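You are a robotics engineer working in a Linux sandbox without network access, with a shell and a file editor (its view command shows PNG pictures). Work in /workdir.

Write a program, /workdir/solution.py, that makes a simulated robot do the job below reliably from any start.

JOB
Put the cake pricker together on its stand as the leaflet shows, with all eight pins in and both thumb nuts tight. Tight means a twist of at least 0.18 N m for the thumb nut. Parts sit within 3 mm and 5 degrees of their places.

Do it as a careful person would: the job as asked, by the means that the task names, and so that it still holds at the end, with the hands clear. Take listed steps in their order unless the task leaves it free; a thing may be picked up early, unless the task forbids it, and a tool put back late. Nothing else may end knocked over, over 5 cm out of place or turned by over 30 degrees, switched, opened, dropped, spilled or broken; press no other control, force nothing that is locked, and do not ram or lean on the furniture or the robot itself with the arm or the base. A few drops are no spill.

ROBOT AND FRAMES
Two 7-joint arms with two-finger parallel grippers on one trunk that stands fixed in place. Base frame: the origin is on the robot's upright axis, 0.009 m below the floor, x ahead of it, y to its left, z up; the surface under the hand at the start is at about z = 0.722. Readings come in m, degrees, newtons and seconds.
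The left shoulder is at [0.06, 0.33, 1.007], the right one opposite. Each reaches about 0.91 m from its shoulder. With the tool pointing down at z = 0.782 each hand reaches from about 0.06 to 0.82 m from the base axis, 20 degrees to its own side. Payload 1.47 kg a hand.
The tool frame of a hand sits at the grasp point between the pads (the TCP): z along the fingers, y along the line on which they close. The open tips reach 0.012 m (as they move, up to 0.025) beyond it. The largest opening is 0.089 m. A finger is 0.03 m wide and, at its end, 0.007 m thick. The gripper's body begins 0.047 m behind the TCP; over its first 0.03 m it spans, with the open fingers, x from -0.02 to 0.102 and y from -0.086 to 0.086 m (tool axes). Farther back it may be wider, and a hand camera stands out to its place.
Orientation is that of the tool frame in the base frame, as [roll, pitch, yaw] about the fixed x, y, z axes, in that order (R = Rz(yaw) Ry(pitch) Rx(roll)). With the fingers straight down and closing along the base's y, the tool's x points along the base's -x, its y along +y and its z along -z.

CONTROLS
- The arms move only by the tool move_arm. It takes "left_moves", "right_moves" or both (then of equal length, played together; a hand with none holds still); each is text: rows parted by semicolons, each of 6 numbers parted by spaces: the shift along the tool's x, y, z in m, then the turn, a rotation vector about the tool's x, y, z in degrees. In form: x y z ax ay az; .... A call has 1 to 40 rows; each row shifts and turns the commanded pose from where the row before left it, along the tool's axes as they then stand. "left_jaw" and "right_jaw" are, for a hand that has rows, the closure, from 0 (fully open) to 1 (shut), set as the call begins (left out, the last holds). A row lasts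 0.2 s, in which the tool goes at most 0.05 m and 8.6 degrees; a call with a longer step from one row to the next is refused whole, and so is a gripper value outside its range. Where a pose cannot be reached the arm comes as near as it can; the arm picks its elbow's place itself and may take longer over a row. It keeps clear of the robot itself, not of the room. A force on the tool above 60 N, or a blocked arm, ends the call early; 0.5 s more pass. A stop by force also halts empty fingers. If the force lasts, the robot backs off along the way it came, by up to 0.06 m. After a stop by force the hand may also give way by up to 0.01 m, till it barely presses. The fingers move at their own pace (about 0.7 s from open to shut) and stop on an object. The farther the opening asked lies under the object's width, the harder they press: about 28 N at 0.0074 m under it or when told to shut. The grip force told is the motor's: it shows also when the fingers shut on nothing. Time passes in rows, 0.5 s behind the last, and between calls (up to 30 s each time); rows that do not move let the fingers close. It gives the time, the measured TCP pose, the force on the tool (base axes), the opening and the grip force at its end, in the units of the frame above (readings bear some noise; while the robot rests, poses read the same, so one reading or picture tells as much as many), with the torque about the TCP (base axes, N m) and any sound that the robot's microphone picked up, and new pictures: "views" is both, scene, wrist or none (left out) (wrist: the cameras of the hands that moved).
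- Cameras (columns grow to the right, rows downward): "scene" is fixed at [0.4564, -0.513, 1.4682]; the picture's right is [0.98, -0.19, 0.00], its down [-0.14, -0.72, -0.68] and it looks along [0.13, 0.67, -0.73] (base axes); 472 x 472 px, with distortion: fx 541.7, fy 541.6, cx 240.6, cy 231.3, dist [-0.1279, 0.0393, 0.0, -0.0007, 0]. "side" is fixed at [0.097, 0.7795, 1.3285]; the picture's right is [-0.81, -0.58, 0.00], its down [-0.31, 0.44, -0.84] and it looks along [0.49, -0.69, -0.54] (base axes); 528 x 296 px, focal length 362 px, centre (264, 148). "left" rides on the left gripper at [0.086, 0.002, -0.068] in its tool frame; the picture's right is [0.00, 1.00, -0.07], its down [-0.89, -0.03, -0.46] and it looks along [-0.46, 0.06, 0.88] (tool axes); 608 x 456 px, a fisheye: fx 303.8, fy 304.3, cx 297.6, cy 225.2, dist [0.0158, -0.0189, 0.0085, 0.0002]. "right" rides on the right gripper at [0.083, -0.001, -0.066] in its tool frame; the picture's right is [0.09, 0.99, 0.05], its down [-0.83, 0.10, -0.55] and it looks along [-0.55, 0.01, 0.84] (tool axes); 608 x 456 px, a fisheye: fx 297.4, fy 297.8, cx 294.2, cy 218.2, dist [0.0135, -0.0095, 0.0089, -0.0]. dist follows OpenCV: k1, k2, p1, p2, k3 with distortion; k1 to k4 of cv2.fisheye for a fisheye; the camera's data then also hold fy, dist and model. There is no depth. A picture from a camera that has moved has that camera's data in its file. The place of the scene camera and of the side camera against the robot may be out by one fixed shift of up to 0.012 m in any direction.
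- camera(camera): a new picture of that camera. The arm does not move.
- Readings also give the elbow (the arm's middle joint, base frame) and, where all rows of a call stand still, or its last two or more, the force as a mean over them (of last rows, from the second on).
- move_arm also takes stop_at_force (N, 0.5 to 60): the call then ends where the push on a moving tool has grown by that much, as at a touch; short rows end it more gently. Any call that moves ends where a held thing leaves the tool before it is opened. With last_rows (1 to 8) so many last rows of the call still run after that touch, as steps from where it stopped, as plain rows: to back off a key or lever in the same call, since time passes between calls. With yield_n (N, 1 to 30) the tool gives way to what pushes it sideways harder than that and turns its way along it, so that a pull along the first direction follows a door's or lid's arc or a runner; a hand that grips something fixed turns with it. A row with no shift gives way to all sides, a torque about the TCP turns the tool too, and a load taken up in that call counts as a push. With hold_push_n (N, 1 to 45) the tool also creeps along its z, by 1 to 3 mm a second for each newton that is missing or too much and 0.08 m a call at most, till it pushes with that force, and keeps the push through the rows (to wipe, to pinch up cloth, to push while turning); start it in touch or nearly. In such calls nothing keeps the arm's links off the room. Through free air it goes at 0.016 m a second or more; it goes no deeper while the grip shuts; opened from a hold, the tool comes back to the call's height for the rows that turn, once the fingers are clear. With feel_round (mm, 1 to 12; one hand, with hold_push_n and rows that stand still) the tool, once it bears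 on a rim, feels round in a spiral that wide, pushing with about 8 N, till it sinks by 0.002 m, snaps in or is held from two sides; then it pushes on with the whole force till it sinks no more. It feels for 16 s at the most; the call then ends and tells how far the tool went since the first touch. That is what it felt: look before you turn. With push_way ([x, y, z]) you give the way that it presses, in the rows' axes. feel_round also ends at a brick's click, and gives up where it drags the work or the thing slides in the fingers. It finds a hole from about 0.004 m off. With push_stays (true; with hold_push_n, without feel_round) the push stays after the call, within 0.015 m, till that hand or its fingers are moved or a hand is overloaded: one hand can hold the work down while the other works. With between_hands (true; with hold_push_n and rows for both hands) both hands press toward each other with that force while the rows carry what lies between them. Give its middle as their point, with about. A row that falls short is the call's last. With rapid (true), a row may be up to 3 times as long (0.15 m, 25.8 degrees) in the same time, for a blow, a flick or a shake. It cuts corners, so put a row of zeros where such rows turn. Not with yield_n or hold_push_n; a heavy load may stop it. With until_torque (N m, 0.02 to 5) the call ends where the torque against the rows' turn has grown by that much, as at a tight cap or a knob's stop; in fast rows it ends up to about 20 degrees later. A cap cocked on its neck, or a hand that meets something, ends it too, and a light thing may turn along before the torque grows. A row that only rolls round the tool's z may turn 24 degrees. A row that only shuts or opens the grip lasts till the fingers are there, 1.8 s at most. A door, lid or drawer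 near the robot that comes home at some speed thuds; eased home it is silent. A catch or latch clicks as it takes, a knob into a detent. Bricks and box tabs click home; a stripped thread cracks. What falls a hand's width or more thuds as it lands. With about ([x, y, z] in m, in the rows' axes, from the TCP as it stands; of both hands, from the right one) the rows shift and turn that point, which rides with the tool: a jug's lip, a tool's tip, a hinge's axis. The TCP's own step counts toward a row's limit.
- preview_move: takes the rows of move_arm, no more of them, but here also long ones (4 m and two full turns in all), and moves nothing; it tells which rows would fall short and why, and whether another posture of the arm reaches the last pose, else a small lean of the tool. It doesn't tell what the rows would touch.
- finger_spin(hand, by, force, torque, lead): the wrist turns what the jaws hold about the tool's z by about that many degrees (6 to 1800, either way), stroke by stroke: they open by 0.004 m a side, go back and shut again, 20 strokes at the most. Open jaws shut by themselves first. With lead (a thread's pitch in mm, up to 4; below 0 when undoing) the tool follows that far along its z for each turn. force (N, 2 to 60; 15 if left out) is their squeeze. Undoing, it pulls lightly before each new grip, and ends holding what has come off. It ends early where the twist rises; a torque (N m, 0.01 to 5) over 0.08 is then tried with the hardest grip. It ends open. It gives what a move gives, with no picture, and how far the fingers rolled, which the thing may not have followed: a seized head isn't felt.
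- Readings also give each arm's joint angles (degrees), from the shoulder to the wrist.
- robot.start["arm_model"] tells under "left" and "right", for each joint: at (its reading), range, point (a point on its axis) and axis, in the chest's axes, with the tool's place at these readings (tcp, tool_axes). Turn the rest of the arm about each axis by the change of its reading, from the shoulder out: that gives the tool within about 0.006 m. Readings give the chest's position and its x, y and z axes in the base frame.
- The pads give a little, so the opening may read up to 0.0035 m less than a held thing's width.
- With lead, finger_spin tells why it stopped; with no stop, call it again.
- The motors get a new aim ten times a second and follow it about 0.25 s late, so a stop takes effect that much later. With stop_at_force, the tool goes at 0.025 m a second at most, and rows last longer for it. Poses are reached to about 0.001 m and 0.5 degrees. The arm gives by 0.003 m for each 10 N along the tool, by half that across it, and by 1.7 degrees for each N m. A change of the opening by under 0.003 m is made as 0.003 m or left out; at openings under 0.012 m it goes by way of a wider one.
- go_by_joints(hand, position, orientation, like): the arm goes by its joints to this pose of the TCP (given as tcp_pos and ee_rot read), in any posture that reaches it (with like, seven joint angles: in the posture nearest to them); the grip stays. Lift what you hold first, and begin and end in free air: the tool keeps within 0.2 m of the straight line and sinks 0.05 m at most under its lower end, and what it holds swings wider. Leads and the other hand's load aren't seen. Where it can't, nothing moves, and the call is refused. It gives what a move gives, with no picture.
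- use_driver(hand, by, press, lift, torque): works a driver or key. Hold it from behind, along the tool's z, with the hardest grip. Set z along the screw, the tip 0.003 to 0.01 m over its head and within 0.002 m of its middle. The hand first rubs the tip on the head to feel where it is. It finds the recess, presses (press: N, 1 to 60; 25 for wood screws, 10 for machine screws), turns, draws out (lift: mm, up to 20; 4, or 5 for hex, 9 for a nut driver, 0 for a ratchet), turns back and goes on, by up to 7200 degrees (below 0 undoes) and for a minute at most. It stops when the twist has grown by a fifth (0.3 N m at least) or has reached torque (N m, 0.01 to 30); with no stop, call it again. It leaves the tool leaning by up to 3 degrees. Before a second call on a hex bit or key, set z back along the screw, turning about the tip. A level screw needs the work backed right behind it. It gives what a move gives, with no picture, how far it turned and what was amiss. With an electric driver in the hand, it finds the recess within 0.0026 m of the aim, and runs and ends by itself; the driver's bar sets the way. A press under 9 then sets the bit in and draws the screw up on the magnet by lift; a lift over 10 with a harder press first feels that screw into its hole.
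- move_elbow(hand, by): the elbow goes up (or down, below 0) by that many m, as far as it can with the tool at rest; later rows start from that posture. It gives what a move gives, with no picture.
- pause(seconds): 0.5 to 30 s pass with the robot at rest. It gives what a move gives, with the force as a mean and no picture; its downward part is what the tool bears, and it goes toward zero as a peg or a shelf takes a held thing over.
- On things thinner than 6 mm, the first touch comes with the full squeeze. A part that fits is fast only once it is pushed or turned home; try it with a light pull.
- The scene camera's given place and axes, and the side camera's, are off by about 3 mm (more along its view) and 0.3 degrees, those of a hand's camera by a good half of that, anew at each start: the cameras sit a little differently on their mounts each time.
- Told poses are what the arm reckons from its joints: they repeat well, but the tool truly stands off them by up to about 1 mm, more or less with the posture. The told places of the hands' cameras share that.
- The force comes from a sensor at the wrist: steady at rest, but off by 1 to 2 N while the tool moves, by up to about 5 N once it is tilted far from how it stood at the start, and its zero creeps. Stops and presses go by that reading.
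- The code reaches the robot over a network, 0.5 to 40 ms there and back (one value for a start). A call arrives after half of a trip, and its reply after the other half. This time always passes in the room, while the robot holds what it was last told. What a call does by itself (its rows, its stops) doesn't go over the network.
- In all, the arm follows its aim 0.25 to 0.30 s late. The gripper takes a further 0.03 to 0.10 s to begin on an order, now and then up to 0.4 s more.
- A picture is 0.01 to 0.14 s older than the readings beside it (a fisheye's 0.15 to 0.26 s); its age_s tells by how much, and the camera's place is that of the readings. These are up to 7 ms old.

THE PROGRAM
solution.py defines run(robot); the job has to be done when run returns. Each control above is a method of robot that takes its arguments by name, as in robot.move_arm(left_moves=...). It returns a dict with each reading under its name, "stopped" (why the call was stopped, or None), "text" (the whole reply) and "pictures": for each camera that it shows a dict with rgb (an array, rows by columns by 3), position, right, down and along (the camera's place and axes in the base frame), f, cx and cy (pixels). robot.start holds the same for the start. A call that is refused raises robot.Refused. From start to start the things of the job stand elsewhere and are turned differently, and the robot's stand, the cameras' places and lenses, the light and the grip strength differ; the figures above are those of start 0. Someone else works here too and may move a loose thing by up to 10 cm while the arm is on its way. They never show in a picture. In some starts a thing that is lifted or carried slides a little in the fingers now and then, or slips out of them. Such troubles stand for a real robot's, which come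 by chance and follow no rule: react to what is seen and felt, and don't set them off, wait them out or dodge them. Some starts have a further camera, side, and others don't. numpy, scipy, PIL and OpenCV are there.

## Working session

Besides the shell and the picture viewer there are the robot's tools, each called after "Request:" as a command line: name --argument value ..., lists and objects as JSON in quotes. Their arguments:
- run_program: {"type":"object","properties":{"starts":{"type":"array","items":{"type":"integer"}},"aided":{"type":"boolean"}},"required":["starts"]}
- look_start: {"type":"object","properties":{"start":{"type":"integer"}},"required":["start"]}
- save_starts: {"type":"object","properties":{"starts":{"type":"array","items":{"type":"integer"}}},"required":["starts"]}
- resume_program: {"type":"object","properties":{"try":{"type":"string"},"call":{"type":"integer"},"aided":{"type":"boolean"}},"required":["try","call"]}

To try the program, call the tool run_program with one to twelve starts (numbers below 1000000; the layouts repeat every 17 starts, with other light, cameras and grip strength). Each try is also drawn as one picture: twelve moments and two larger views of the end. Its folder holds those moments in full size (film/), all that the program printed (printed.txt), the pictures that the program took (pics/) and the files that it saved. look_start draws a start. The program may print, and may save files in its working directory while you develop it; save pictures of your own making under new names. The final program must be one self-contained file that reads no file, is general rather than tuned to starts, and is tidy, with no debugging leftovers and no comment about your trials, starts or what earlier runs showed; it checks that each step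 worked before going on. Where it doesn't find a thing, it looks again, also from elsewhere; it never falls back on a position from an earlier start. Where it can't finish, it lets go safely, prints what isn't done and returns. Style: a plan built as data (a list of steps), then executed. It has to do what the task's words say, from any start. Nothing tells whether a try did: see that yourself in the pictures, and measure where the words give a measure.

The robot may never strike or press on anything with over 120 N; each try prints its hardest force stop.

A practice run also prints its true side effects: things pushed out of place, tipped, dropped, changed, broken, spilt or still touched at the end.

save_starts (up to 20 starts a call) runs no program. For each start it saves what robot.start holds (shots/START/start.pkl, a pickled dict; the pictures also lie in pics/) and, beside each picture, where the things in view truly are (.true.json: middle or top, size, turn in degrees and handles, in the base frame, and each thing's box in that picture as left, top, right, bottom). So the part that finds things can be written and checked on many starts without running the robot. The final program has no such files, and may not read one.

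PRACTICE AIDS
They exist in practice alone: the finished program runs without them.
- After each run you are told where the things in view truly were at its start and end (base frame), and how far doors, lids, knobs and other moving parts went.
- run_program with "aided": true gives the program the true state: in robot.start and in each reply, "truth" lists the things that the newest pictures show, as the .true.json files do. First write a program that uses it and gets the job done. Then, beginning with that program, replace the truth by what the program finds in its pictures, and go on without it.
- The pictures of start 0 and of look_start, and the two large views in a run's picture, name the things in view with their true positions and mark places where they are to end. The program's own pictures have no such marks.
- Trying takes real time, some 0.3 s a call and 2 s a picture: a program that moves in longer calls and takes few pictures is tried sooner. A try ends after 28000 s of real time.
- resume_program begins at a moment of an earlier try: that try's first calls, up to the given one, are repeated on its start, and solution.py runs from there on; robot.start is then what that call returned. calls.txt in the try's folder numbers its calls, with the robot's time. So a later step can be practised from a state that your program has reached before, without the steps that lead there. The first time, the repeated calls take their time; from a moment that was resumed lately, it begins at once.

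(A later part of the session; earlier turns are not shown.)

```bash
cd /workdir; wc -l src/*.py; cat src/00_head.py src/10_parts.py src/20_view.py
```

```text
  150 src/00_head.py
   51 src/10_parts.py
  321 src/20_view.py
  312 src/30_find.py
  225 src/40_hand.py
  273 src/50_job.py
  539 src/60_steps.py
   47 src/70_plan.py
 1918 total
"""Assemble the cake pricker on its stand: plate, eight pins, cover and two thumb nuts.

The parts are found with the hand cameras by fitting their known proportions to the pictures.
The job is a list of steps (see make_plan); each step is checked before the next begins.
"""
import itertools
from collections import namedtuple
from contextlib import suppress
from copy import copy
from functools import cache, cached_property, partial

import cv2
import numpy as np
from scipy import ndimage
from scipy.optimize import linear_sum_assignment
from scipy.spatial.transform import Rotation

MM = 0.001
AHEAD = np.array([1.0, 0.0, 0.0])
UP = np.array([0.0, 0.0, 1.0])
FLAT = np.array([1.0, 1.0, 0.0])


class Setback(Exception):
    """A step did not go as expected; it may be tried again after a new look."""


class OutOfReach(Setback):
    """An arm stopped short of a pose without touching anything."""


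# ---------------------------------------------------------------- geometry

def norm(v):
    return np.linalg.norm(v, axis=-1)


def unit(v):
    v = np.asarray(v, float)
    return v / (norm(v)[..., None] + 1e-12)


def wrap(angle, period=360.0):
    return (angle + period / 2) % period - period / 2


def bearing(v):
    return np.degrees(np.arctan2(v[1], v[0]))


def toward(heading):
    return np.array([np.cos(np.radians(heading)), np.sin(np.radians(heading)), 0.0])


def turn(axis, angle):
    return Rotation.from_rotvec(unit(axis) * angle, degrees=True).as_matrix()


def turn_vector(matrix):
    return Rotation.from_matrix(matrix).as_rotvec(degrees=True)


def angle_between(a, b):
    return np.degrees(np.arccos(np.clip((unit(a) * unit(b)).sum(-1), -1, 1)))


def turn_onto(a, b):
    """The least rotation that turns one direction into another."""
    return turn(np.cross(a, b), angle_between(a, b))


class Pose:
    """Place and axes of a tool or part, and the part's size against its nominal one."""

    def __init__(self, place, axes=None, size=(1.0, 1.0, 1.0)):
        self.place = np.array(place, float)
        self.axes = np.eye(3) if axes is None else np.array(axes, float)
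        self.size = np.array(size, float)

    def at(self, points):
        return self.place + (np.asarray(points, float) * self.size) @ self.axes.T

    def local(self, points):
        return (np.asarray(points, float) - self.place) @ self.axes / self.size

    def shifted(self, by):
        return Pose(self.place + by, self.axes, self.size)

    def raised(self, by):
        return self.shifted(UP * by)

    def backed(self, by):
        return self.shifted(-self.axes[:, 2] * by)

    def turned(self, rotation, about=None):
        about = self.place if about is None else about
        return Pose(about + rotation @ (self.place - about), rotation @ self.axes, self.size)

    def carried(self, old, new):
        """Where this pose goes when it is fixed to a frame that moves from old to new."""
        return self.turned(new.axes @ old.axes.T, old.place).shifted(new.place - old.place)

    @property
    def heading(self):
        return bearing(self.axes[:, 0])

    @property
    def tilt(self):
        return angle_between(self.axes[:, 2], UP)


ORIGIN = Pose((0, 0, 0))


def box(xs, ys, zs):
    return np.array(list(itertools.product(xs, ys, zs)), float) * MM


def cylinder(radius, zs):
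    return np.array([radius * toward(a) + z * UP for z in zs for a in range(0, 360, 15)]) * MM


def clearance(points, obstacles):
    """The least distance from points to obstacles, each a pose and a box; negative inside one."""
    least = np.inf
    for pose, corners in obstacles:
        local = pose.local(points)
        outside = np.maximum(corners.min(0) - local, local - corners.max(0))
        least = min(least, (norm(np.maximum(outside, 0)) + np.minimum(outside.max(1), 0)).min())
    return least


def cheapest(options):
    """The option, a tuple that begins with its cost, that costs least."""
    return min(options, key=lambda option: option[0])


def distinct(points, apart):
    """The points without those that lie close to an earlier one."""
    return [point for k, point in enumerate(points) if all(norm(point - other) > apart for other in points[:k])]


def search_pattern(pitch, length, breadth):
    """Level offsets on a honeycomb within an ellipse of these half axes (mm), likeliest first."""
    grid = np.array([(i + j % 2 / 2, j * 0.87, 0) for i in range(-9, 10) for j in range(-9, 10)]) * pitch
    spread = np.hypot(grid[:, 0] / length, grid[:, 1] / breadth)
    order = np.argsort(spread, kind="stable")
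    return grid[order][spread[order] <= 1] * MM


# ---------------------------------------------------------------- the parts' proportions
# Figures are nominal millimetres; the true width and height scales are measured in each run.

Shape = namedtuple("Shape", "colour solids screens roughness", defaults=((), 0.0))

STAND_TOP = 58 * MM
STAND = Shape("teal", [box((side * 77, side * 89), (-27.7, 27.7), (-51.6, -0.3)) for side in (-1, 1)])
DOWEL_HEIGHT = 13 * MM

PLATE_THICKNESS = 8 * MM
PLATE_WIDTH = 56 * MM
PLATE = Shape("white", [box((-92, 92), (-28, 28), (-8, 0))])
PIN_HOLES = box((45, 15, -15, -45), (-17, 17), (0,))
BACK_ROW, FRONT_ROW = (0, 2, 4, 6), (1, 3, 5, 7)
DOWEL_HOLES = box((83, -83), (0,), (0,))
STUDS = box((68, -68), (0,), (0,))
STUD_HEIGHT = 25 * MM

HEAD_WIDTH = 11 * MM
HEAD_HEIGHT = 10 * MM
SHAFT_LENGTH = 48 * MM
LYING_SLOPE = -4.8
HEAD = Shape("red", [cylinder(5.4, (-4.75, 4.75))])
SHAFT = box((0,), (0,), range(-55, 6, 10))
BLOCK = box((-75, 75), (-40, 40), (-100, -5))
BLOCK_HOLES = box((-60, -20, 20, 60), (-25, 25), (0,))

COVER_THICKNESS = 5 * MM
KNOB_WIDTH = 38 * MM
KNOB = np.vstack([cylinder(21, (17, 38)), cylinder(14, (0, 44))])
COVER = Shape("teal", [box((-78, 78), (-27.9, 27.9), (-5.2, 0))], screens=[KNOB])

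NUT_WIDTH = 25 * MM
NUT_HEIGHT = 15 * MM
NUT = Shape("dark", [cylinder(12.6, (-11.3, -0.3))], roughness=0.6 * MM)
NUT_MIDDLE = np.array([0, 0, -5.8 * MM])
NUT_COLLAR = cylinder(6.5, (-15, -11))

# Heights of the upper faces of the mounted parts above the top of the stand.
PLATE_LEVEL = PLATE_THICKNESS
COVER_LEVEL = PLATE_LEVEL + HEAD_HEIGHT + COVER_THICKNESS

# Room taken up, from the top of the stand: by its foot, plate, cheeks and studs; by a pin; by the cover; by a nut.
STAND_ROOM = [box((-94, 94), (-50, 50), (-90, -52)), box((-92, 92), (-28, 28), (-1, 9)),
              *(box((side * 77, side * 89), (-28, 28), (-90, 0)) for side in (-1, 1)),
              *(box((side * 63, side * 86), (-5, 5), (0, 33)) for side in (-1, 1))]
PIN_ROOM = [box((-6, 6), (-6, 6), (0, 19)), box((-10, 10), (-4, 4), (-40, 0))]
COVER_ROOM = [box((-81, 81), (-28, 28), (0, 23)), box((-19, 19), (-19, 19), (0, 65))]
NUT_ROOM = box((-13, 13), (-13, 13), (0, 39))


# ---------------------------------------------------------------- pictures

def tip_reach(width):
    """How far the finger tips stand beyond the TCP at this opening."""
    return np.interp(width / MM, (0, 11, 27, 40, 55, 70, 80, 89),
                     (25.0, 25.4, 25.3, 24.3, 22.3, 18.9, 15.8, 12.5)) * MM


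def sample(image, px):
    """Values of an image at fractional pixels (an array whose last axis is column, row)."""
    if image.ndim == 3:
        return np.stack([sample(image[..., i], px) for i in range(image.shape[2])], -1)
    return ndimage.map_coordinates(image, [px[..., 1], px[..., 0]], order=1, mode="nearest")


def disc(diameter):
    side = int(diameter) | 1
    return cv2.getStructuringElement(cv2.MORPH_ELLIPSE, (side, side))


class View:
    """One fisheye picture of a hand camera, with the hand's pose and opening at that moment."""

    def __init__(self, picture, tool, width):
        self.rgb = np.asarray(picture["rgb"], np.float32)
        self.picture, self.tool, self.width = picture, tool, width
        self.place = np.array(picture["position"], float)
        left, _, right = np.linalg.svd(np.array([picture[k] for k in ("right", "down", "along")], float).T)
        self.axes = left @ right
        self.focal = np.array([picture["f"], picture.get("fy", picture["f"])], float)
        self.centre = np.array([picture["cx"], picture["cy"]], float)
        self.lens = np.append(np.array(picture["dist"], float)[3::-1], 1.0)

    def corrected(self, mount, gains):
        """The same view with the camera's mount error and colour cast taken out."""
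        view = View(self.picture, self.tool, self.width)
        view.place = view.place + self.tool.axes @ mount
        view.rgb = np.minimum(view.rgb * gains, 255 * gains.min())
        return view

    def project(self, points):
        q = (np.asarray(points, float) - self.place) @ self.axes
        across = norm(q[..., :2]) + 1e-12
        angle = np.arctan2(across, q[..., 2])
        spread = angle * np.polyval(self.lens, np.minimum(angle, 1.4) ** 2) / across
        return q[..., :2] * spread[..., None] * self.focal + self.centre

    def rays(self, px):
        m = (np.asarray(px, float) - self.centre) / self.focal
        angle = bent = norm(m) + 1e-12
        for _ in range(6):
            angle = bent / np.polyval(self.lens, angle ** 2)
        local = np.concatenate([m * (np.sin(angle) / bent)[..., None], np.cos(angle)[..., None]], -1)
        return local @ self.axes.T

    def on_plane(self, px, point, normal=UP):
        rays = self.rays(px)
        return self.place + rays * (((point - self.place) @ normal) / (rays @ normal))[..., None]

    def pixel_size(self, point):
        return norm(point - self.place) / self.focal[0]

    def outline(self, corners):
        """Indices of the corners of a convex solid that make up its silhouette."""
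        q = (corners - self.place) @ self.axes
        flat = (q[:, :2] / np.maximum(q[:, 2:], 0.1 * norm(q)[:, None]) * 1000).astype(np.float32)
        return cv2.convexHull(flat, returnPoints=False).ravel()

    def paint(self, mask, corners, value):
        ring = corners[self.outline(corners)]
        dense = np.linspace(ring, np.roll(ring, -1, 0), 6, endpoint=False, axis=1).reshape(-1, 3)
        cv2.fillPoly(mask, [np.round(self.project(dense)).astype(np.int32)], value)

    @cached_property
    def free(self):
        """Mask of the pixels that show the room, not the gripper or the lens's dark rim."""
        mask = np.zeros(self.rgb.shape[:2], np.uint8)
        cv2.circle(mask, tuple(int(c) for c in self.centre), int(self.focal[0] * 0.99), 1, -1)
        mask[[0, 1, -2, -1]] = 0
        mask[:, [0, 1, -2, -1]] = 0
        gap, tip = self.width / 2 / MM - 0.8, tip_reach(self.width) / MM
        for side in (-1, 1):
            for outer, back, front in ((8.5, 14, 0.5), (15, 45, 11), (65, 60, 33)):
                part = box((-15, 16), (side * gap, side * (gap + outer)), (tip - back, tip - front))
                self.paint(mask, self.tool.at(part), 0)
        self.paint(mask, self.tool.at(box((-20, 24), (-70, 70), (-70, -42))), 0)
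        return mask

    def hide(self, corners):
        """Leave out what lies behind a solid, such as a part in the hand."""
        self.paint(self.free, corners, 0)

    def without(self, solids):
        """The same view with what lies behind some solids left out."""
        view = copy(self)
        view.free = self.free.copy()
        for corners in solids:
            view.hide(corners)
        return view

    def is_free(self, px, screens=()):
        mask = self.free.copy() if screens else self.free
        for corners in screens:
            self.paint(mask, corners, 0)
        return sample(mask, np.round(np.atleast_2d(px))) > 0

    def sees(self, points):
        return self.is_free(self.project(points))

    @cached_property
    def smooth(self):
        return cv2.GaussianBlur(self.rgb, (0, 0), 0.7)

    @cached_property
    def grey(self):
        return self.smooth.mean(2)

    # The colour maps are positive where a pixel has that colour.
    @cached_property
    def red(self):
        r, g, b = cv2.split(self.smooth)
        return np.minimum(r - 2 * g + b, 1.5 * (r - b)) / (np.minimum(r + g + b, 220) + 30) - 0.19

    @cached_property
    def teal(self):
        r, g, b = cv2.split(self.smooth)
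        return np.minimum(g - r, 1.5 * (b - r)) / (np.minimum(g + r, 140) + 20) - 0.17

    @cached_property
    def dark(self):
        value = 1.5 * self.smooth.max(2) - 0.5 * self.smooth.min(2)
        level = np.median(self.grey[self.free > 0])
        around = cv2.morphologyEx(self.smooth.max(2), cv2.MORPH_CLOSE, np.ones((111, 111), np.uint8))
        return 0.4 * np.log((0.21 * (level + around) + 20) / (value + 20))

    def blobs(self, colour, least=12, level=0.0):
        """Centre pixels of the patches of one colour, and the angles that their radii subtend."""
        mask = ((getattr(self, colour) > level) & (self.free > 0)).astype(np.uint8)
        mask = cv2.morphologyEx(mask, cv2.MORPH_OPEN, disc(3))
        _, _, stats, centres = cv2.connectedComponentsWithStats(mask)
        keep = stats[1:, cv2.CC_STAT_AREA] >= least
        px, area = centres[1:][keep], stats[1:, cv2.CC_STAT_AREA][keep]
        area = area * np.sinc(norm((px - self.centre) / self.focal) / np.pi)
        return px, np.sqrt(area / np.pi) / self.focal[0]

    def spots(self, diameter):
        """Centre pixels of small round dark spots of about this diameter, and the colour round them."""
        ground = cv2.morphologyEx(self.grey, cv2.MORPH_CLOSE, disc(2 * diameter + 4))
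        depth = (ground - self.grey) / (ground + 10) * self.free
        peak = cv2.dilate(depth, disc(diameter + 4))
        weight = np.clip((depth / (peak + 1e-6) - 0.3) / 0.3, 0, 1) * (peak > 0.2) * (depth > 0.08)
        labels, count = ndimage.label(weight > 0)
        index = np.arange(1, count + 1)
        area = ndimage.sum(weight, labels, index) / (np.pi / 4 * (diameter ** 2 + 4))
        index = index[(area > 0.2) & (area < 4)]
        if not len(index):
            return np.zeros((0, 2)), np.zeros((0, 3))
        px = np.array(ndimage.center_of_mass(weight, labels, index))[:, ::-1]
        ring = px[:, None] + np.array([toward(a)[:2] for a in range(0, 360, 30)]) * (diameter + 1.5)
        darkest = np.percentile(sample(self.grey, ring), 20, axis=1)
        keep = sample(self.grey, px) < 0.85 * darkest
        return px[keep], np.median(sample(self.smooth, ring), axis=1)[keep]

    def sharpen_edges(self, px, normals, span=3.0):
        """Move edge pixels along their normals to where the colour is halfway between both sides."""
        steps = np.arange(-span, span + 0.01, 0.25)
        profile = sample(self.rgb, px[:, None] + normals[:, None] * steps[:, None])
        inner, outer = profile[:, :3].mean(1), profile[:, -3:].mean(1)
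        contrast = norm(inner - outer)
        share = np.einsum("nsc,nc->ns", profile - outer[:, None], inner - outer) / (contrast[:, None] ** 2 + 1)
        shift = np.clip(2 * share - 0.5, 0, 1).sum(1) * 0.25 - span - 0.125
        return px + normals * np.where(contrast > 12, shift, 0)[:, None], contrast

    def find_edges(self, colour, px, normals, reach):
        """The pixel along each outward normal, within reach, at which the colour ends most clearly."""
        steps = np.arange(-reach - 2, reach + 2.01, 0.5)
        level = sample(getattr(self, colour), px[:, None] + normals[:, None] * steps[:, None])
        ends = (level[:, :-8] > -0.08) * np.where(level[:, 8:] < 0.04, 1.0, 0.5 * (colour == "dark"))
        fall = (level[:, 2:-6] - level[:, 6:-2]) * ends * (1 - 0.4 * np.abs(steps[4:-4]) / reach)
        edges = px + normals * steps[4:-4][fall.argmax(1)][:, None]
        found = (fall.max(1) > 0.04) & self.is_free(edges + 2 * normals)
        return self.sharpen_edges(edges, normals)[0], found


# ---------------------------------------------------------------- fitting parts to pictures

Sighting = namedtuple("Sighting", "view points px normals")


def freedom(xy=0.05, z=0.0, tilt=0.0, yaw=0.0, wide=0.0, tall=0.0):
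    """How far a fit may move a pose: metres, degrees and shares of its size; zero holds it."""
    return np.array([xy, xy, z, tilt, tilt, yaw, wide, tall])


def nudged(pose, by):
    rotation = Rotation.from_rotvec(by[3:6], degrees=True).as_matrix()
    return Pose(pose.place + by[:3], rotation @ pose.axes, pose.size + by[[6, 6, 7]])


def misfit(pose, sightings):
    return np.concatenate([((s.view.project(pose.at(s.points)) - s.px) * s.normals).sum(1) for s in sightings])


def adjust(guess, sightings, free, slack=1.0, begin=None):
    """Robust least squares of a pose; slack is the misfit (pixels) from which a sighting counts less."""
    ways = np.diag(free)[free > 0]
    x = np.zeros(len(ways)) if begin is None else begin
    for step in range(7):
        error = misfit(nudged(guess, x @ ways), sightings)
        slope = np.array([misfit(nudged(guess, x @ ways + 1e-4 * w), sightings) - error for w in ways]) / 1e-4
        weight = 2 / (1 + (error / (slack * max(1, 4 - step))) ** 2) ** 2 / max(1.0, slack) ** 2
        x = x - np.linalg.solve((slope * weight) @ slope.T + np.eye(len(x)), (slope * weight) @ error + x)
    return nudged(guess, x @ ways), x


def silhouette(view, shape, pose):
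    """Points of a shape that lie on its outline in a view, with their pixels and outward normals."""
    parts = []
    for solid in shape.solids:
        ring = solid[view.outline(pose.at(solid))]
        ring = np.vstack([ring, ring[:1]])
        length = np.append(0, np.cumsum(norm(np.diff(view.project(pose.at(ring)), axis=0))))
        count = int(np.clip(length[-1] / 3, 24, 120))
        along = (np.arange(count) + 0.5) * length[-1] / count
        points, ahead = (np.stack([np.interp(along + d, length, c) for c in ring.T], -1) for d in (0, 0.05))
        px = view.project(pose.at(points))
        normals = unit((view.project(pose.at(ahead)) - px)[:, ::-1] * (1, -1))
        outward = np.sign(((px - px.mean(0)) * normals).sum())
        parts.append((points, px, normals * outward))
    points, px, normals = (np.vstack(p) for p in zip(*parts))
    shown = view.is_free(px, [pose.at(screen) for screen in shape.screens]) & view.is_free(px + 2 * normals)
    return points[shown], px[shown], normals[shown]


def fit_outline(shape, guess, views, free, doubt=6 * MM):
    """Fit a shape's outline to the views; gives the pose and the share of the outline that agrees."""
    pose, x, agreed = guess, None, 0.0
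    for share in (1, 1, 0.5, 0.25, 0.1):
        sightings, shown, finest = [], 0, np.inf
        for view in views:
            points, px, normals = silhouette(view, shape, pose)
            if len(points):
                finest = min(finest, view.pixel_size(pose.place))
                reach = max(3.0, (share * doubt + 2 * shape.roughness) / view.pixel_size(pose.place))
                edges, found = view.find_edges(shape.colour, px, normals, reach)
                found &= view.is_free(edges, [pose.at(screen) for screen in shape.screens])
                sightings.append(Sighting(view, points[found], edges[found], normals[found]))
                shown += len(points)
        if sum(len(s.px) for s in sightings) < 8:
            return guess, 0.0
        rough = shape.roughness / finest
        pose, x = adjust(guess, sightings, free, max(1.2, 0.4 * share * doubt / finest) + 2 * rough, x)
        agreed = (np.abs(misfit(pose, sightings)) < 1.5 + rough).sum() / shown
    return pose, agreed


def point_sighting(view, points, px):
    normals = np.tile(np.eye(2), (len(px), 1))
    return Sighting(view, np.repeat(points, 2, 0), np.repeat(px, 2, 0), normals)


def pair_up(expected, seen, limit):
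    """Indices of the expected and the seen points that are each other's nearest within a limit."""
    if not len(seen) or not len(expected):
        return np.zeros(0, int), np.zeros(0, int)
    distance = norm(expected[:, None] - seen[None])
    nearest = distance.argmin(1)
    mutual = distance.argmin(0)[nearest] == np.arange(len(expected))
    index = np.flatnonzero((distance.min(1) < limit) & mutual)
    return index, nearest[index]


def finger_edges(width):
    """Points on the edges that the open fingers show to their camera, with the edges' directions."""
    points, ways = [], []
    for side in (-1, 1):
        y = width / 2 / MM - 0.3
        for start, end, count in (((-13.4, y, -18.3), (-13.4, y, 4.7), 10), ((-8.4, y, 9.7), (11.6, y, 9.7), 8),
                                  ((16.6, y + 3, 8.8), (16.6, y + 5, 8.8), 4),
                                  ((16.6, y + 6.95, 5.8), (16.6, y + 6.95, -1.2), 5)):
            line = np.linspace(start, end, count) * (1, side, 1) * MM
            points.append(line)
            ways.append(np.tile(side * unit(line[-1] - line[0]), (count, 1)))
    return np.vstack(points), np.vstack(ways)


def mount_error(views):
    """How far a hand camera truly sits from its told place (tool axes), judged by the open fingers."""
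    grid = box(*[np.arange(-8, 8.1, 0.8)] * 3)
    score, lines = 0, []
    for view in views:
        points, ways = finger_edges(view.width)
        px = view.project(view.tool.at(points))
        normals = unit((view.project(view.tool.at(points + 0.1 * MM * ways)) - px)[:, ::-1] * (1, -1))
        trial = view.project(view.tool.at(points - grid[:, None]))
        level = np.log(view.smooth.max(2) + 15)
        rise = sample(level, trial + 1.5 * normals) - sample(level, trial - 1.5 * normals)
        score = score + np.clip(rise, -0.3, 0.9).mean(1)
        lines.append((view, points, normals))
    rough, errors = grid[score.argmax()], []
    for view, points, normals in lines:
        guess = Pose(view.tool.at(-rough), view.tool.axes)
        edges, contrast = view.sharpen_edges(view.project(guess.at(points)), normals, 4.0)
        clear = contrast > 40
        seen = Sighting(view, points[clear], edges[clear], normals[clear])
        errors.append(-view.tool.local(adjust(guess, [seen], freedom(0.003, 0.003))[0].place))
    return np.median(errors, axis=0)


def colour_gains(views):
    """Gains that make the commonest colour of the views, the table's, grey."""
    pixels = np.vstack([view.smooth[view.free > 0][::7] for view in views])
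    pixels = pixels[(pixels.min(1) > 30) & (pixels.max(1) < 250)]
    tint = pixels / pixels.mean(1, keepdims=True)
    common = np.median(tint, axis=0)
    for radius in (0.12, 0.08, 0.06):
        near = norm(tint - common) < radius
        common = tint[near].mean(0) if near.any() else common
    return (1 / common).astype(np.float32)
```

```bash
cd /workdir; cat dev/build.sh; dev/build.sh None 99; wc solution.py; python3 -c "import ast;ast.parse(open('solution.py').read())"
```

```text
#!/bin/bash
# build.sh [RESUME tuple] [UPTO]
cd /workdir; (cat src/*.py dev/shim.py; echo; echo "RESUME = ${1:-None}; UPTO = ${2:-99}"; cat dev/shim2.py $3) > solution.py; python3 -m pyflakes solution.py 2>/dev/null; python3 -c "import ast;ast.parse(open('solution.py').read())"
  2032  12378 101619 solution.py
```

```bash
cd /workdir; cat src/30_find.py src/40_hand.py
```

```text
# ---------------------------------------------------------------- finding the parts

DARKNESS = (0.0, 0.15, -0.1)


def crossings(views, colour, least, most, level=0.0):
    """Points at which like patches of two or more views meet; least and most bound their radius."""
    marks = [(i, view.place, view.rays(px), spread) for i, view in enumerate(views)
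             for px, spread in zip(*view.blobs(colour, level=level))]
    if len(marks) < 2:
        return []
    source, origin, ray, spread = (np.array(column) for column in zip(*marks))
    options = []
    for a, b in itertools.combinations(range(len(marks)), 2):
        cosine, base = ray[a] @ ray[b], origin[b] - origin[a]
        if source[a] == source[b] or cosine > 0.985:
            continue
        point = origin[a] + ray[a] * (base @ ray[a] - cosine * (base @ ray[b])) / (1 - cosine ** 2)
        depth = ((point - origin) * ray).sum(1)
        miss = norm(origin + ray * depth[:, None] - point)
        agree = (miss < 1.5 * MM + 0.007 * depth) & (spread * depth > least) & (spread * depth < most)
        if agree[a] and agree[b]:
            options.append((miss[agree].mean() / (3 * MM) - agree.sum(), np.flatnonzero(agree)))
    points, used = [], set()
    for _, group in sorted(options, key=lambda option: option[0]):
        if used.isdisjoint(group):
            used.update(group)
            across = np.eye(3) - ray[group, :, None] * ray[group, None, :]
            points.append(np.linalg.solve(across.sum(0), np.einsum("nij,nj->i", across, origin[group])))
    return points


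def find_heads(views):
    return crossings(views, "red", 4.3 * MM, 8.5 * MM)


def find_lumps(views):
    """The middles of dark things of about a thumb nut's size."""
    return distinct([point for level in DARKNESS for point in crossings(views, "dark", 8 * MM, 18 * MM, level)], 0.015)


def match_pattern(points, pattern, stretch, limit):
    """The level pose of a flat pattern that covers most of the points, and how many it covers."""
    best, best_score = None, 0
    if len(points) < 4:
        return best, 0
    seen, model = points[:, 0] + 1j * points[:, 1], pattern[:, 0] + 1j * pattern[:, 1]
    for a, b in itertools.combinations(range(len(model)), 2):
        if abs(model[b] - model[a]) < np.abs(model).mean():
            continue
        factor = (seen[None] - seen[:, None]) / (model[b] - model[a])
        first, second = np.nonzero(np.abs(np.abs(factor) - 1) < stretch)
        if not len(first):
            continue
        factor = factor[first, second]
        middle = seen[first] - factor * model[a]
        miss = np.abs((middle[:, None] + factor[:, None] * model)[..., None] - seen).min(2) / limit
        score = np.where(miss < 1, 1 - miss / len(model), 0).sum(1)
        k = score.argmax()
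        if score[k] > best_score:
            place = (middle[k].real, middle[k].imag, points[:, 2].mean())
            best, best_score = Pose(place, turn(UP, np.degrees(np.angle(factor[k]))), [abs(factor[k])] * 3), score[k]
    return best, int(np.ceil(best_score))


def find_stand(views, height, size, free):
    """The empty stand, with its origin midway between the tops of its two cheeks."""
    best, best_share = None, 0.55
    for view in views:
        px, spread = view.blobs("teal", 60)
        places = view.on_plane(px, UP * (height - 0.43 * STAND_TOP * size[2]))
        radii = spread * norm(places - view.place)
        for a, b in itertools.combinations(places[(radii > 10 * MM) & (radii < 37 * MM)], 2):
            middle = (a + b) / 2 * FLAT + UP * height
            known = best is not None and best_share > 0.75 and norm(best.place - middle) < 0.02
            if 0.135 < norm(a - b) < 0.2 and not known:
                guess = Pose(middle, turn(UP, bearing(a - b) % 180), size)
                pose, share = fit_outline(STAND, guess, views, free, 0.015)
                if share > best_share:
                    best, best_share = pose, share
    return best


def rolls(free):
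    """The turns about its long axis at which a flat part is looked for; several if it may have fallen."""
    return (0, 42, -42, 78, -78) if free[3] > 5 else (0,)


def flipped(pose, shape):
    """The other pose in which a shape has the same outline."""
    return pose.turned(turn(pose.axes[:, 0], 180), pose.at(shape.solids[0].mean(0)))


def right_side_out(views, pose, shape, bareness):
    """The pose of a flat part, flipped if the face that should carry its knob or studs shows bare."""
    votes = sum(bareness(view, pose) * unit(pose.local(view.place))[2] for view in views)
    return flipped(pose, shape) if votes > 0 else pose


def cover_bareness(view, cover):
    """Positive where the cover shows its own colour in its middle, negative where only beside it."""
    px = view.project(cover.at(box((0, -45, 45), (0,), (0,))))
    return (sample(view.teal, px) > 0) @ np.array([2, -0.5, -0.5]) * view.is_free(px)[0]


def find_cover(views, height, size, free):
    """The cover, with its origin in the middle of the face with the knob."""
    best, best_share = None, 0.55
    for view in views:
        mask = cv2.morphologyEx(((view.teal > 0) & (view.free > 0)).astype(np.uint8), cv2.MORPH_OPEN, disc(3))
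        contours = cv2.findContours(mask, cv2.RETR_EXTERNAL, cv2.CHAIN_APPROX_NONE)[0]
        patches = [view.on_plane(c[:, 0], UP * height)[:, :2] / MM for c in contours if cv2.contourArea(c) > 200]
        for a, b in itertools.combinations_with_replacement(patches, 2):
            middle, sides, angle = cv2.minAreaRect(np.vstack([a, b]).astype(np.float32))
            place, axes = (*np.multiply(middle, MM), height), turn(UP, angle + 90 * (sides[0] < sides[1]))
            for roll in rolls(free):
                if 120 < max(sides) / size[0] < 185 and (12 if roll else 42) < min(sides) / size[0] < 75:
                    pose, share = fit_outline(COVER, Pose(place, axes @ turn(AHEAD, roll), size), views, free, 0.01)
                    if share > best_share:
                        best, best_share = pose, share
    return best and right_side_out(views, best, COVER, cover_bareness)


def near_face(view, plate):
    """The offset from the plate's origin to the face that a camera sees."""
    return -UP * PLATE_THICKNESS * (plate.local(view.place)[2] < 0)


def plate_bareness(view, plate):
    """Positive where the places of the studs look plain, negative where something stands on them."""
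    patch = np.vstack([cylinder(radius, (0,)) for radius in (2, 4, 6, 8)]) + near_face(view, plate)
    px = view.project(plate.at(STUDS[:, None] + patch))
    grey = sample(view.grey, px)
    return np.clip(1 - grey.std(1) / (0.04 * grey.mean(1) + 1), -1, 1) @ view.is_free(px).all(1)


def plate_marks(view, place):
    """Pixels of what may be open holes of the white plate near a place, and of pin heads."""
    holes, ground = view.spots(4.4 * MM / view.pixel_size(place))
    pale = ground[:, 2] > 0.78 * ground.max(1, initial=0)
    pale &= ground[:, 0] > 0.78 * ground.max(1, initial=0)
    return holes[pale], view.blobs("red")[0]


def plate_rim(view, pose):
    """The edges at which the plate's bright face ends against what lies below."""
    points, px, normals = silhouette(view, PLATE, pose)
    edges = view.sharpen_edges(px, normals)[0]
    edges, contrast = view.sharpen_edges(edges, normals, 2.5)
    brighter = sample(view.grey, edges - 2 * normals) > sample(view.grey, edges + 2 * normals)
    clear = brighter & (contrast > 25) & (points[:, 2] == near_face(view, pose)[2])
    return Sighting(view, points[clear], edges[clear], normals[clear])


def match_holes(view, marks, pose, limit):
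    """Pair the plate's holes with the marks: for open and for filled ones, the numbers and a sighting."""
    for points, px in zip((PIN_HOLES + near_face(view, pose), PIN_HOLES + UP * HEAD_HEIGHT / 2), marks):
        index, match = pair_up(view.project(pose.at(points)), px, limit / view.pixel_size(pose.place))
        yield set(index.tolist()), point_sighting(view, points[index], px[match])


def fit_plate(guess, views, free, doubt=6 * MM):
    """Fit the plate by its holes, the heads of pins in them and its rim.

    Gives the pose, with its origin in the middle of the face with the studs, and the share of the holes that agree.
    """
    marks = [plate_marks(view, guess.place) for view in views]
    pose, x = guess, None
    for limit in (doubt, doubt, 2.5 * MM, 2.5 * MM):
        sightings, matched = [], set()
        for view, seen in zip(views, marks):
            for numbers, sighting in match_holes(view, seen, pose, limit):
                sightings.append(sighting)
                matched |= numbers
            if limit < doubt and norm(view.place - pose.place) < 0.3:
                sightings.append(plate_rim(view, pose))
        if len(matched) < 4:
            return guess, 0.0
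        pose, x = adjust(guess, sightings, free, 3.0 if x is None else 0.7, x)
    return pose, len(matched) / len(PIN_HOLES)


def match_grid(points, length):
    """Where the plate's pin holes are if their grid, seen at any slant, covers most of the points; else None."""
    apart = norm(points[:, None] - points[None])
    rows, columns = np.abs(apart / length - 1) < 0.25, np.abs(apart / length - 0.35) < 0.27
    first, last, across = (points[k][:, None] for k in np.nonzero(rows[:, :, None] & columns[:, None]))
    x, y = ((np.vstack([PIN_HOLES, DOWEL_HOLES]) - PIN_HOLES[0])[:, :2] / (PIN_HOLES[7] - PIN_HOLES[0])[:2]).T
    grids = first + x[:, None] * (last - first) + y[:, None] * (across - first)
    grids = grids[np.cross(across - first, last - first)[:, 0, 2] > 0.08 * length ** 2]
    miss = norm(grids[:, :, None] - points).min(2, initial=1) / (3 * MM)
    score = np.where(miss < 1, 1 - 0.1 * miss, 0).sum(1)
    return grids[score.argmax(), :len(PIN_HOLES)] if score.max(initial=0) > 6 else None


def find_plate(views, height, size, free):
    """The plate, found by its holes; unless it lies level, two views have to agree on it."""
    options = [(0, None)]
    for view in views:
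        holes, heads = plate_marks(view, view.place * FLAT + UP * (1.2 * height - 0.2 * view.place[2]))
        points = np.vstack([view.on_plane(holes, UP * height), view.on_plane(heads, UP * (height + HEAD_HEIGHT / 2))])
        points = points[np.argsort(norm(points - view.place))[:70]] * FLAT + UP * height
        grid = match_grid(points, np.ptp(PIN_HOLES[:, 0]) * size[0])
        for roll in rolls(free) * (grid is not None):
            guess = Pose(grid.mean(0), turn(UP, bearing(grid[0] - grid[6])) @ turn(AHEAD, roll), size)
            guess = adjust(guess, [point_sighting(view, PIN_HOLES, view.project(grid))], free, 2.0)[0]
            pose, share = fit_plate(guess, views, free)
            matches = [match_holes(other, plate_marks(other, pose.place), pose, 2 * MM) for other in views]
            count = sum(len(numbers) for numbers, _ in itertools.chain(*matches))
            if share > 0.8 and (pose.tilt < 6 or count > 10):
                options.append((-count, pose))
    best = cheapest(options)[1]
    return best and right_side_out(views, best, PLATE, plate_bareness)


def find_shaft(views, head, headings, slopes):
    """The direction in which a thin line runs from a pin's head, and how plainly it shows."""
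    ways = np.array([toward(a) * np.cos(np.radians(b)) + UP * np.sin(np.radians(b)) for a in headings for b in slopes])
    points = head + ways[:, None] * np.geomspace(8, 47, 20)[:, None] * MM
    total, count = np.zeros(len(ways)), 6
    for view in views:
        px, size = view.project(points), view.pixel_size(head)
        across = unit((px[:, -1] - px[:, 0])[:, ::-1] * (1, -1))
        steps = np.array([-2.4, -1.1, 0, 1.1, 2.4]) * MM / size + (-1, 0, 0, 0, 1)
        level = np.log(sample(view.grey, px[:, :, None] + across[:, None, None] * steps[:, None]) + 20)
        left, right = level[..., 1:4] - level[..., :1], level[..., 1:4] - level[..., 4:]
        ridge = np.sqrt(np.clip(left * right, 0, 4 * np.minimum(left ** 2, right ** 2))).mean(2)
        shown = view.is_free(px) & (norm(px - view.project(head)) * size > 0.7 * HEAD_WIDTH)
        total, count = total + (ridge / (ridge + 0.06) * shown).sum(1), count + shown.sum(1)
    return ways[(total / count).argmax()], (total / count).max()


def find_pin(views, head, floor, size):
    """The pose of a pin whose head is at a point, with z from its point to its head; upright if no shaft shows."""
    headings = np.arange(0, 360, 1.5)
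    steepest = np.degrees(np.arcsin(np.clip((head[2] - floor) / SHAFT_LENGTH, 0.1, 1)))
    way, score = find_shaft(views, head, headings, np.arange(LYING_SLOPE, -steepest, -2))
    if steepest > 80 and (score < 0.36 or angle_between(way, -UP) < 15):
        return Pose(head, None, size)
    lying_way, lying_score = find_shaft(views, head, headings, [LYING_SLOPE])
    way = way if score > 1.04 * lying_score and head[2] > floor + 9 * MM else lying_way
    return Pose(head, attitude(bearing(way), -angle_between(way, UP)), size)


def find_point(view, pin):
    """A pin in the fingers, tilted about its head to where its shaft is seen to end, and how plainly that shows."""
    head, size = view.project(pin.place), view.pixel_size(pin.place)
    ways = unit(box(range(-400, 401, 6), range(-300, 301, 6), (-1000,))) @ pin.axes.T
    ends = view.project(pin.place + ways * (HEAD_HEIGHT / 2 + SHAFT_LENGTH) * pin.size[2])
    ground = np.percentile(sample(view.grey, ends), 70)
    fingers = cv2.morphologyEx(((view.grey < 0.42 * ground) | (view.red > 0)).astype(np.uint8), cv2.MORPH_OPEN, disc(5))
    clear = cv2.dilate(fingers, np.ones((7, 7), np.uint8)) == 0
    grey = np.where(clear, view.grey, ground).astype(np.uint8)
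    thin = cv2.GaussianBlur(np.abs(view.grey - cv2.medianBlur(grey, 21)) * clear / ground, (9, 1), 1.6)
    thin /= thin + 0.05
    before, beyond = (sample(thin, ends + unit(ends - head) * side * np.arange(0.5, 7)[:, None, None]).mean(0)
                      for side in (-1, 1))
    root = head + unit(ends - head) * HEAD_WIDTH / size
    shaft = np.sort(sample(thin, np.linspace(ends, root, 12)), axis=0)[:4].mean(0)
    score = (before - beyond + shaft) * (norm(ends - head) * size > 1.1 * HEAD_WIDTH)
    return pin.turned(turn_onto(-pin.axes[:, 2], ways[score.argmax()])), score.max()


def find_nuts(views, height, size):
    """The thumb nuts on surfaces near a height, best first, with origins in their upper faces."""
    found, tried = [], []
    for view, level in itertools.product(views, DARKNESS):
        px, spread = view.blobs("dark", 60, level)
        places = view.on_plane(px, UP * (height + 10 * MM))
        ranges = norm(places - view.place)
        for place in places[(np.abs(spread * ranges / size[0] - 14 * MM) < 5 * MM) & (ranges < 0.6)]:
            if any(norm((place - other) * FLAT) < apart for other, apart in tried):
                continue
            guess = Pose(place + UP * 5 * MM, None, size)
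            pose, _ = fit_outline(NUT, guess, views, freedom(0.01, 0.006), 6 * MM)
            shares = sorted(fit_outline(NUT, pose, [v], freedom(0.5 * MM), 2 * MM)[1] for v in views)
            tried.append((place, 2 * MM))
            new = all(norm(pose.place - nut.place) > 15 * MM for _, nut in found)
            if new and shares[-1] > 0.75 and shares[-2:][0] > 0.5 and abs(pose.place[2] - guess.place[2]) < 12 * MM:
                found.append((sum(shares), pose))
                tried.append((pose.place, 15 * MM))
    return [nut for _, nut in sorted(found, key=lambda item: -item[0])]


def find_fallen_nut(views, middle, size):
    """The pose of a thumb nut that lies on its rim or either face with its middle near a point; None if it is no nut."""
    options = []
    for axes in [np.eye(3)] + [attitude(heading, 90) for heading in range(0, 360, 30)]:
        guess = Pose(middle - axes @ NUT_MIDDLE, axes, size)
        shape = NUT._replace(screens=[NUT_COLLAR * (1.15, 1.15, 1)] * int(lies(guess)))
        nut, share = fit_outline(shape, guess, views, freedom(0.005, 0.008, 0, 20), 5 * MM)
        options.append((0.08 * lies(nut) - share, nut))
    mismatch, nut = cheapest(options)
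    if mismatch > -0.7:
        return None
    return nut if lies(nut) or not shows_collar(views, nut) else flipped(nut, NUT)


def shows_collar(views, nut):
    """Whether the black bore of a flat-lying nut opens higher than the upper face of its body."""
    face = collar = 0
    for view in views:
        pose = fit_outline(NUT, nut, [view], freedom(0.003), 2 * MM)[0]
        face += sample(view.grey, view.project(pose.at(cylinder(2, (0,))))).mean()
        collar += sample(view.grey, view.project(pose.at(cylinder(2, (3.5,))))).mean()
    return collar < face


def lies(part):
    return 20 < part.tilt < 160


# ---------------------------------------------------------------- the hands

FULL_OPENING = 0.089
FINGER_HALF = 0.015
CAMERA_AT = np.array([0.085, 0.0, -0.067])
EASY_POSTURE = [0, 0, 0, 130, 0, 60, 0]


def attitude(heading, lean=0.0):
    """Tool axes with the camera side toward the heading and the fingers leaning that way from plumb."""
    return Rotation.from_euler("ZY", (heading, -lean), degrees=True).as_matrix() @ np.diag([1.0, -1.0, -1.0])


def tool_heading(axes):
    return bearing(axes[:, 1]) + 90


def tool_for(point, axes, held_at):
    """The tool pose that brings a point given in tool axes to a point in the room."""
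    return Pose(point - axes @ np.asarray(held_at, float), axes)


def pinch(point, heading, lean, width):
    """The tool pose for a grip of this width at a point, with the fingers' lowest edge level with it."""
    inset = np.clip(1.5 * MM / np.tan(np.radians(max(abs(lean), 1))), min(width / 4, 6 * MM), FINGER_HALF)
    inset *= np.clip((48 - abs(lean)) / 16, 0, 1)
    side = 1 if lean >= 0 else -1
    corner = (-side * FINGER_HALF, 0, tip_reach(width))
    return tool_for(point - toward(heading) * side * inset, attitude(heading, lean), corner)


def upright_lean(held):
    """The lean of the tool at which a held part stands upright."""
    return np.degrees(np.arctan2(held.axes[0, 2], -held.axes[2, 2]))


@cache
def gripper_hull(opening):
    """Points on the outside of the fingers, their linkage, the camera and the wrist (tool axes)."""
    gap, tip = opening / 2 / MM, tip_reach(opening) / MM
    parts = [box(np.linspace(-20, 102, 13), (-24, 0, 24), (-47, -71, -95)), cylinder(46, range(-200, -79, 20)),
             cylinder(100, (-215,)), cylinder(116, (-250,))]
    for side, back in itertools.product((-1, 1), range(0, 73, 8)):
        outer = np.interp(back, (0, 8, 16, 26, 38, 50, 72), (7, 8, 12, 15, 22, 34, 52))
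        half, across = 15 if back < 48 else 20, side * np.linspace(gap, gap + outer, 2 + back // 32)
        parts.append(box(np.linspace(-half, half, 5), across, (tip - back,)))
    return np.vstack(parts)


def crowding(tool, opening, obstacles):
    """A cost that grows as the gripper at this pose comes near the obstacles."""
    gap = clearance(tool.at(gripper_hull(opening)), obstacles) / MM
    return max(0, 12 - gap) + 15 * max(0, 4 - gap)


class Hand:
    """One arm with its gripper and camera. Its aim is the pose last commanded."""

    def __init__(self, robot, side):
        self.robot, self.side = robot, side
        self.sign = 1 if side == "left" else -1
        self.reply = robot.start
        self.aim, self.set_down_at = self.pose, None
        self.mount, self.gains = np.zeros(3), np.ones(3, np.float32)
        model = robot.start["arm_model"][side]
        joints = np.array(model["point"])
        self.shoulder = joints[0] + robot.start["chest position"]
        self.span = norm(joints[3] - joints[0]) + norm(joints[4] - joints[3])
        wrist, along = model["tcp"] - joints[5], np.array(model["axis"][6])
        self.wrist_offset, self.tool_length = norm(np.cross(wrist, along)), abs(wrist @ along)

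    def reading(self, name):
        return self.reply[f"{self.side}_{name}"]

    @property
    def pose(self):
        axes = Rotation.from_euler("xyz", self.reading("ee_rot"), degrees=True).as_matrix()
        return Pose(self.reading("tcp_pos"), axes)

    @property
    def width(self):
        return self.reading("width")

    @property
    def force(self):
        return np.array(self.reading("contact_force"))

    @property
    def twist(self):
        return self.reading("wrist_torque")[2]

    def outward(self, point):
        return bearing(point - self.shoulder)

    def wrist_turn(self, pose):
        return wrap(tool_heading(pose.axes) - self.outward(pose.place))

    def spare_reach(self, pose):
        """How much farther the arm could stretch with the tool at this pose; negative if out of reach."""
        flange = (pose.at((0, 0, -self.tool_length)) - self.shoulder) @ pose.axes
        return self.span - np.hypot(flange[2], norm(flange[:2]) - self.wrist_offset)

    def within_reach(self, pose):
        """The pose, drawn toward the shoulder at its height if it is too far out."""
        for _ in range(5):
            pose = pose.shifted(toward(self.outward(pose.place)) * min(0, self.spare_reach(pose) - 0.5 * MM))
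        return pose

    def strain(self, pose):
        """A cost that grows as a pose nears the end of the arm's reach or of the wrist's range."""
        spare = self.spare_reach(pose) / MM
        return (max(0, 15 - spare) + 200 * max(0, 2 - spare)
                + 0.02 * abs(self.wrist_turn(pose)) + 2 * max(0, abs(self.wrist_turn(pose)) - 135))

    def call(self, control, **arguments):
        self.reply = getattr(self.robot, control)(**arguments)
        return self.reply

    def view(self):
        """The picture in the last reply."""
        return View(self.reply["pictures"][self.side], self.pose, self.width).corrected(self.mount, self.gains)

    def path(self, goals, step):
        """Poses a row apart that lead through the goals, turning the wrist the way its range allows."""
        poses, here = [], self.aim
        forearm, bend, roll = self.reading("joint angles")[4:]
        wrist = self.sign * (roll + forearm * np.cos(np.radians(bend)))
        wrist += wrap(self.wrist_turn(here) - wrist)
        for goal in goals:
            swing = wrap(tool_heading(goal.axes) - tool_heading(here.axes))
            if abs(swing) > 20:
                swing = self.wrist_turn(goal) - wrist + self.outward(goal.place) - self.outward(here.place)
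            wrist += swing - self.outward(goal.place) + self.outward(here.place)
            rest = turn_vector((turn(UP, swing) @ here.axes).T @ goal.axes)
            count = max(1, int(np.ceil(max(norm(goal.place - here.place) / step, (abs(swing) + norm(rest)) / 8))))
            for t in np.arange(1, count + 1) / count:
                axes = turn(UP, swing * t) @ here.axes @ turn(rest, norm(rest) * t)
                poses.append(self.within_reach(Pose(here.place + t * (goal.place - here.place), axes)))
            here = goal
        return poses

    def play(self, poses, opening=None, look=False, **options):
        """Run through the poses, one a row; tells whether a touch or the like ended it early."""
        for first in range(0, len(poses), 40):
            rows = []
            for pose in poses[first:first + 40]:
                row = np.append(self.aim.local(pose.place), turn_vector(self.aim.axes.T @ pose.axes))
                rows.append(" ".join(f"{value:.6f}" for value in row))
                self.aim = pose
            arguments = {f"{self.side}_moves": "; ".join(rows), **options}
            if opening is not None:
                arguments[f"{self.side}_jaw"] = float(np.clip(1 - opening / FULL_OPENING, 0, 1))
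            if look and first + 40 >= len(poses):
                arguments["views"] = "wrist"
            if self.call("move_arm", **arguments)["stopped"]:
                self.aim = self.pose
                return True
        return False

    def move(self, *goals, step=0.04, opening=None, look=False):
        """Move through free air and come to rest."""
        goals = goals or [self.aim]
        for _ in range(3):
            poses = self.path(goals, step)
            if self.play(poses + poses[-1:] * 2, opening, look):
                raise Setback(f"the {self.side} hand was stopped: {self.reply['stopped']}")
            if norm(self.pose.at(CAMERA_AT) - self.aim.at(CAMERA_AT)) < 2.5 * MM:
                return
            self.aim, goals = self.pose, goals[-1:]
            if norm(self.force) > 8:
                raise Setback(f"the {self.side} hand met something on its way")
        raise OutOfReach(f"the {self.side} hand did not reach its pose")

    def look(self, *goals, step=0.04, opening=None):
        self.move(*goals, step=step, opening=opening, look=True)
        return self.view()

    def feel(self, goal, force, step=0.002):
        """Move gently toward a goal; tells whether something was touched on the way."""
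        before = self.force
        return self.play(self.path([goal] * 3, step), stop_at_force=force) or norm(self.force - before) > force

    def weigh(self):
        """The downward force that the tool bears at rest."""
        return -self.call("pause", seconds=1.0)[f"{self.side}_mean force"][2]

    def set_opening(self, opening):
        self.play([self.aim] * 3, opening)

    def grip(self, width, name):
        self.set_opening(0)
        self.set_down_at = self.aim
        if abs(self.width - width) > 1.5 * MM + 0.06 * width:
            raise Setback(f"the {self.side} hand did not get a proper hold of the {name}")

    @property
    def holds(self):
        return self.set_down_at is not None and self.width > 1.5 * MM

    def release(self):
        """Open the fingers a little and draw them back."""
        self.set_opening(self.width + 8 * MM)
        self.set_down_at = None
        self.move(self.aim.backed(0.055), step=0.015)

    def spin(self, angle, torque):
        """Screw the nut between the fingers on by an angle at most; tells whether it resisted with the torque."""
        stopped = self.call("finger_spin", hand=self.side, by=angle, force=15, torque=torque, lead=0.8)["stopped"]
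        self.aim = self.pose
        if stopped and "twist" not in stopped:
            raise Setback(f"the {self.side} hand was stopped: {stopped}")
        return bool(stopped)

    def unwind(self, goal):
        """Take up a pose in free air with the elbow high and the rolling joints far from their ends."""
        if np.abs(self.reading("joint angles")[::2]).max() > 100:
            orientation = Rotation.from_matrix(goal.axes).as_euler("xyz", degrees=True)
            with suppress(self.robot.Refused):
                self.call("go_by_joints", hand=self.side, position=goal.place.tolist(),
                          orientation=orientation.tolist(), like=EASY_POSTURE)
            self.aim = self.pose
        with suppress(self.robot.Refused):
            self.call("move_elbow", hand=self.side, by=0.3)
```

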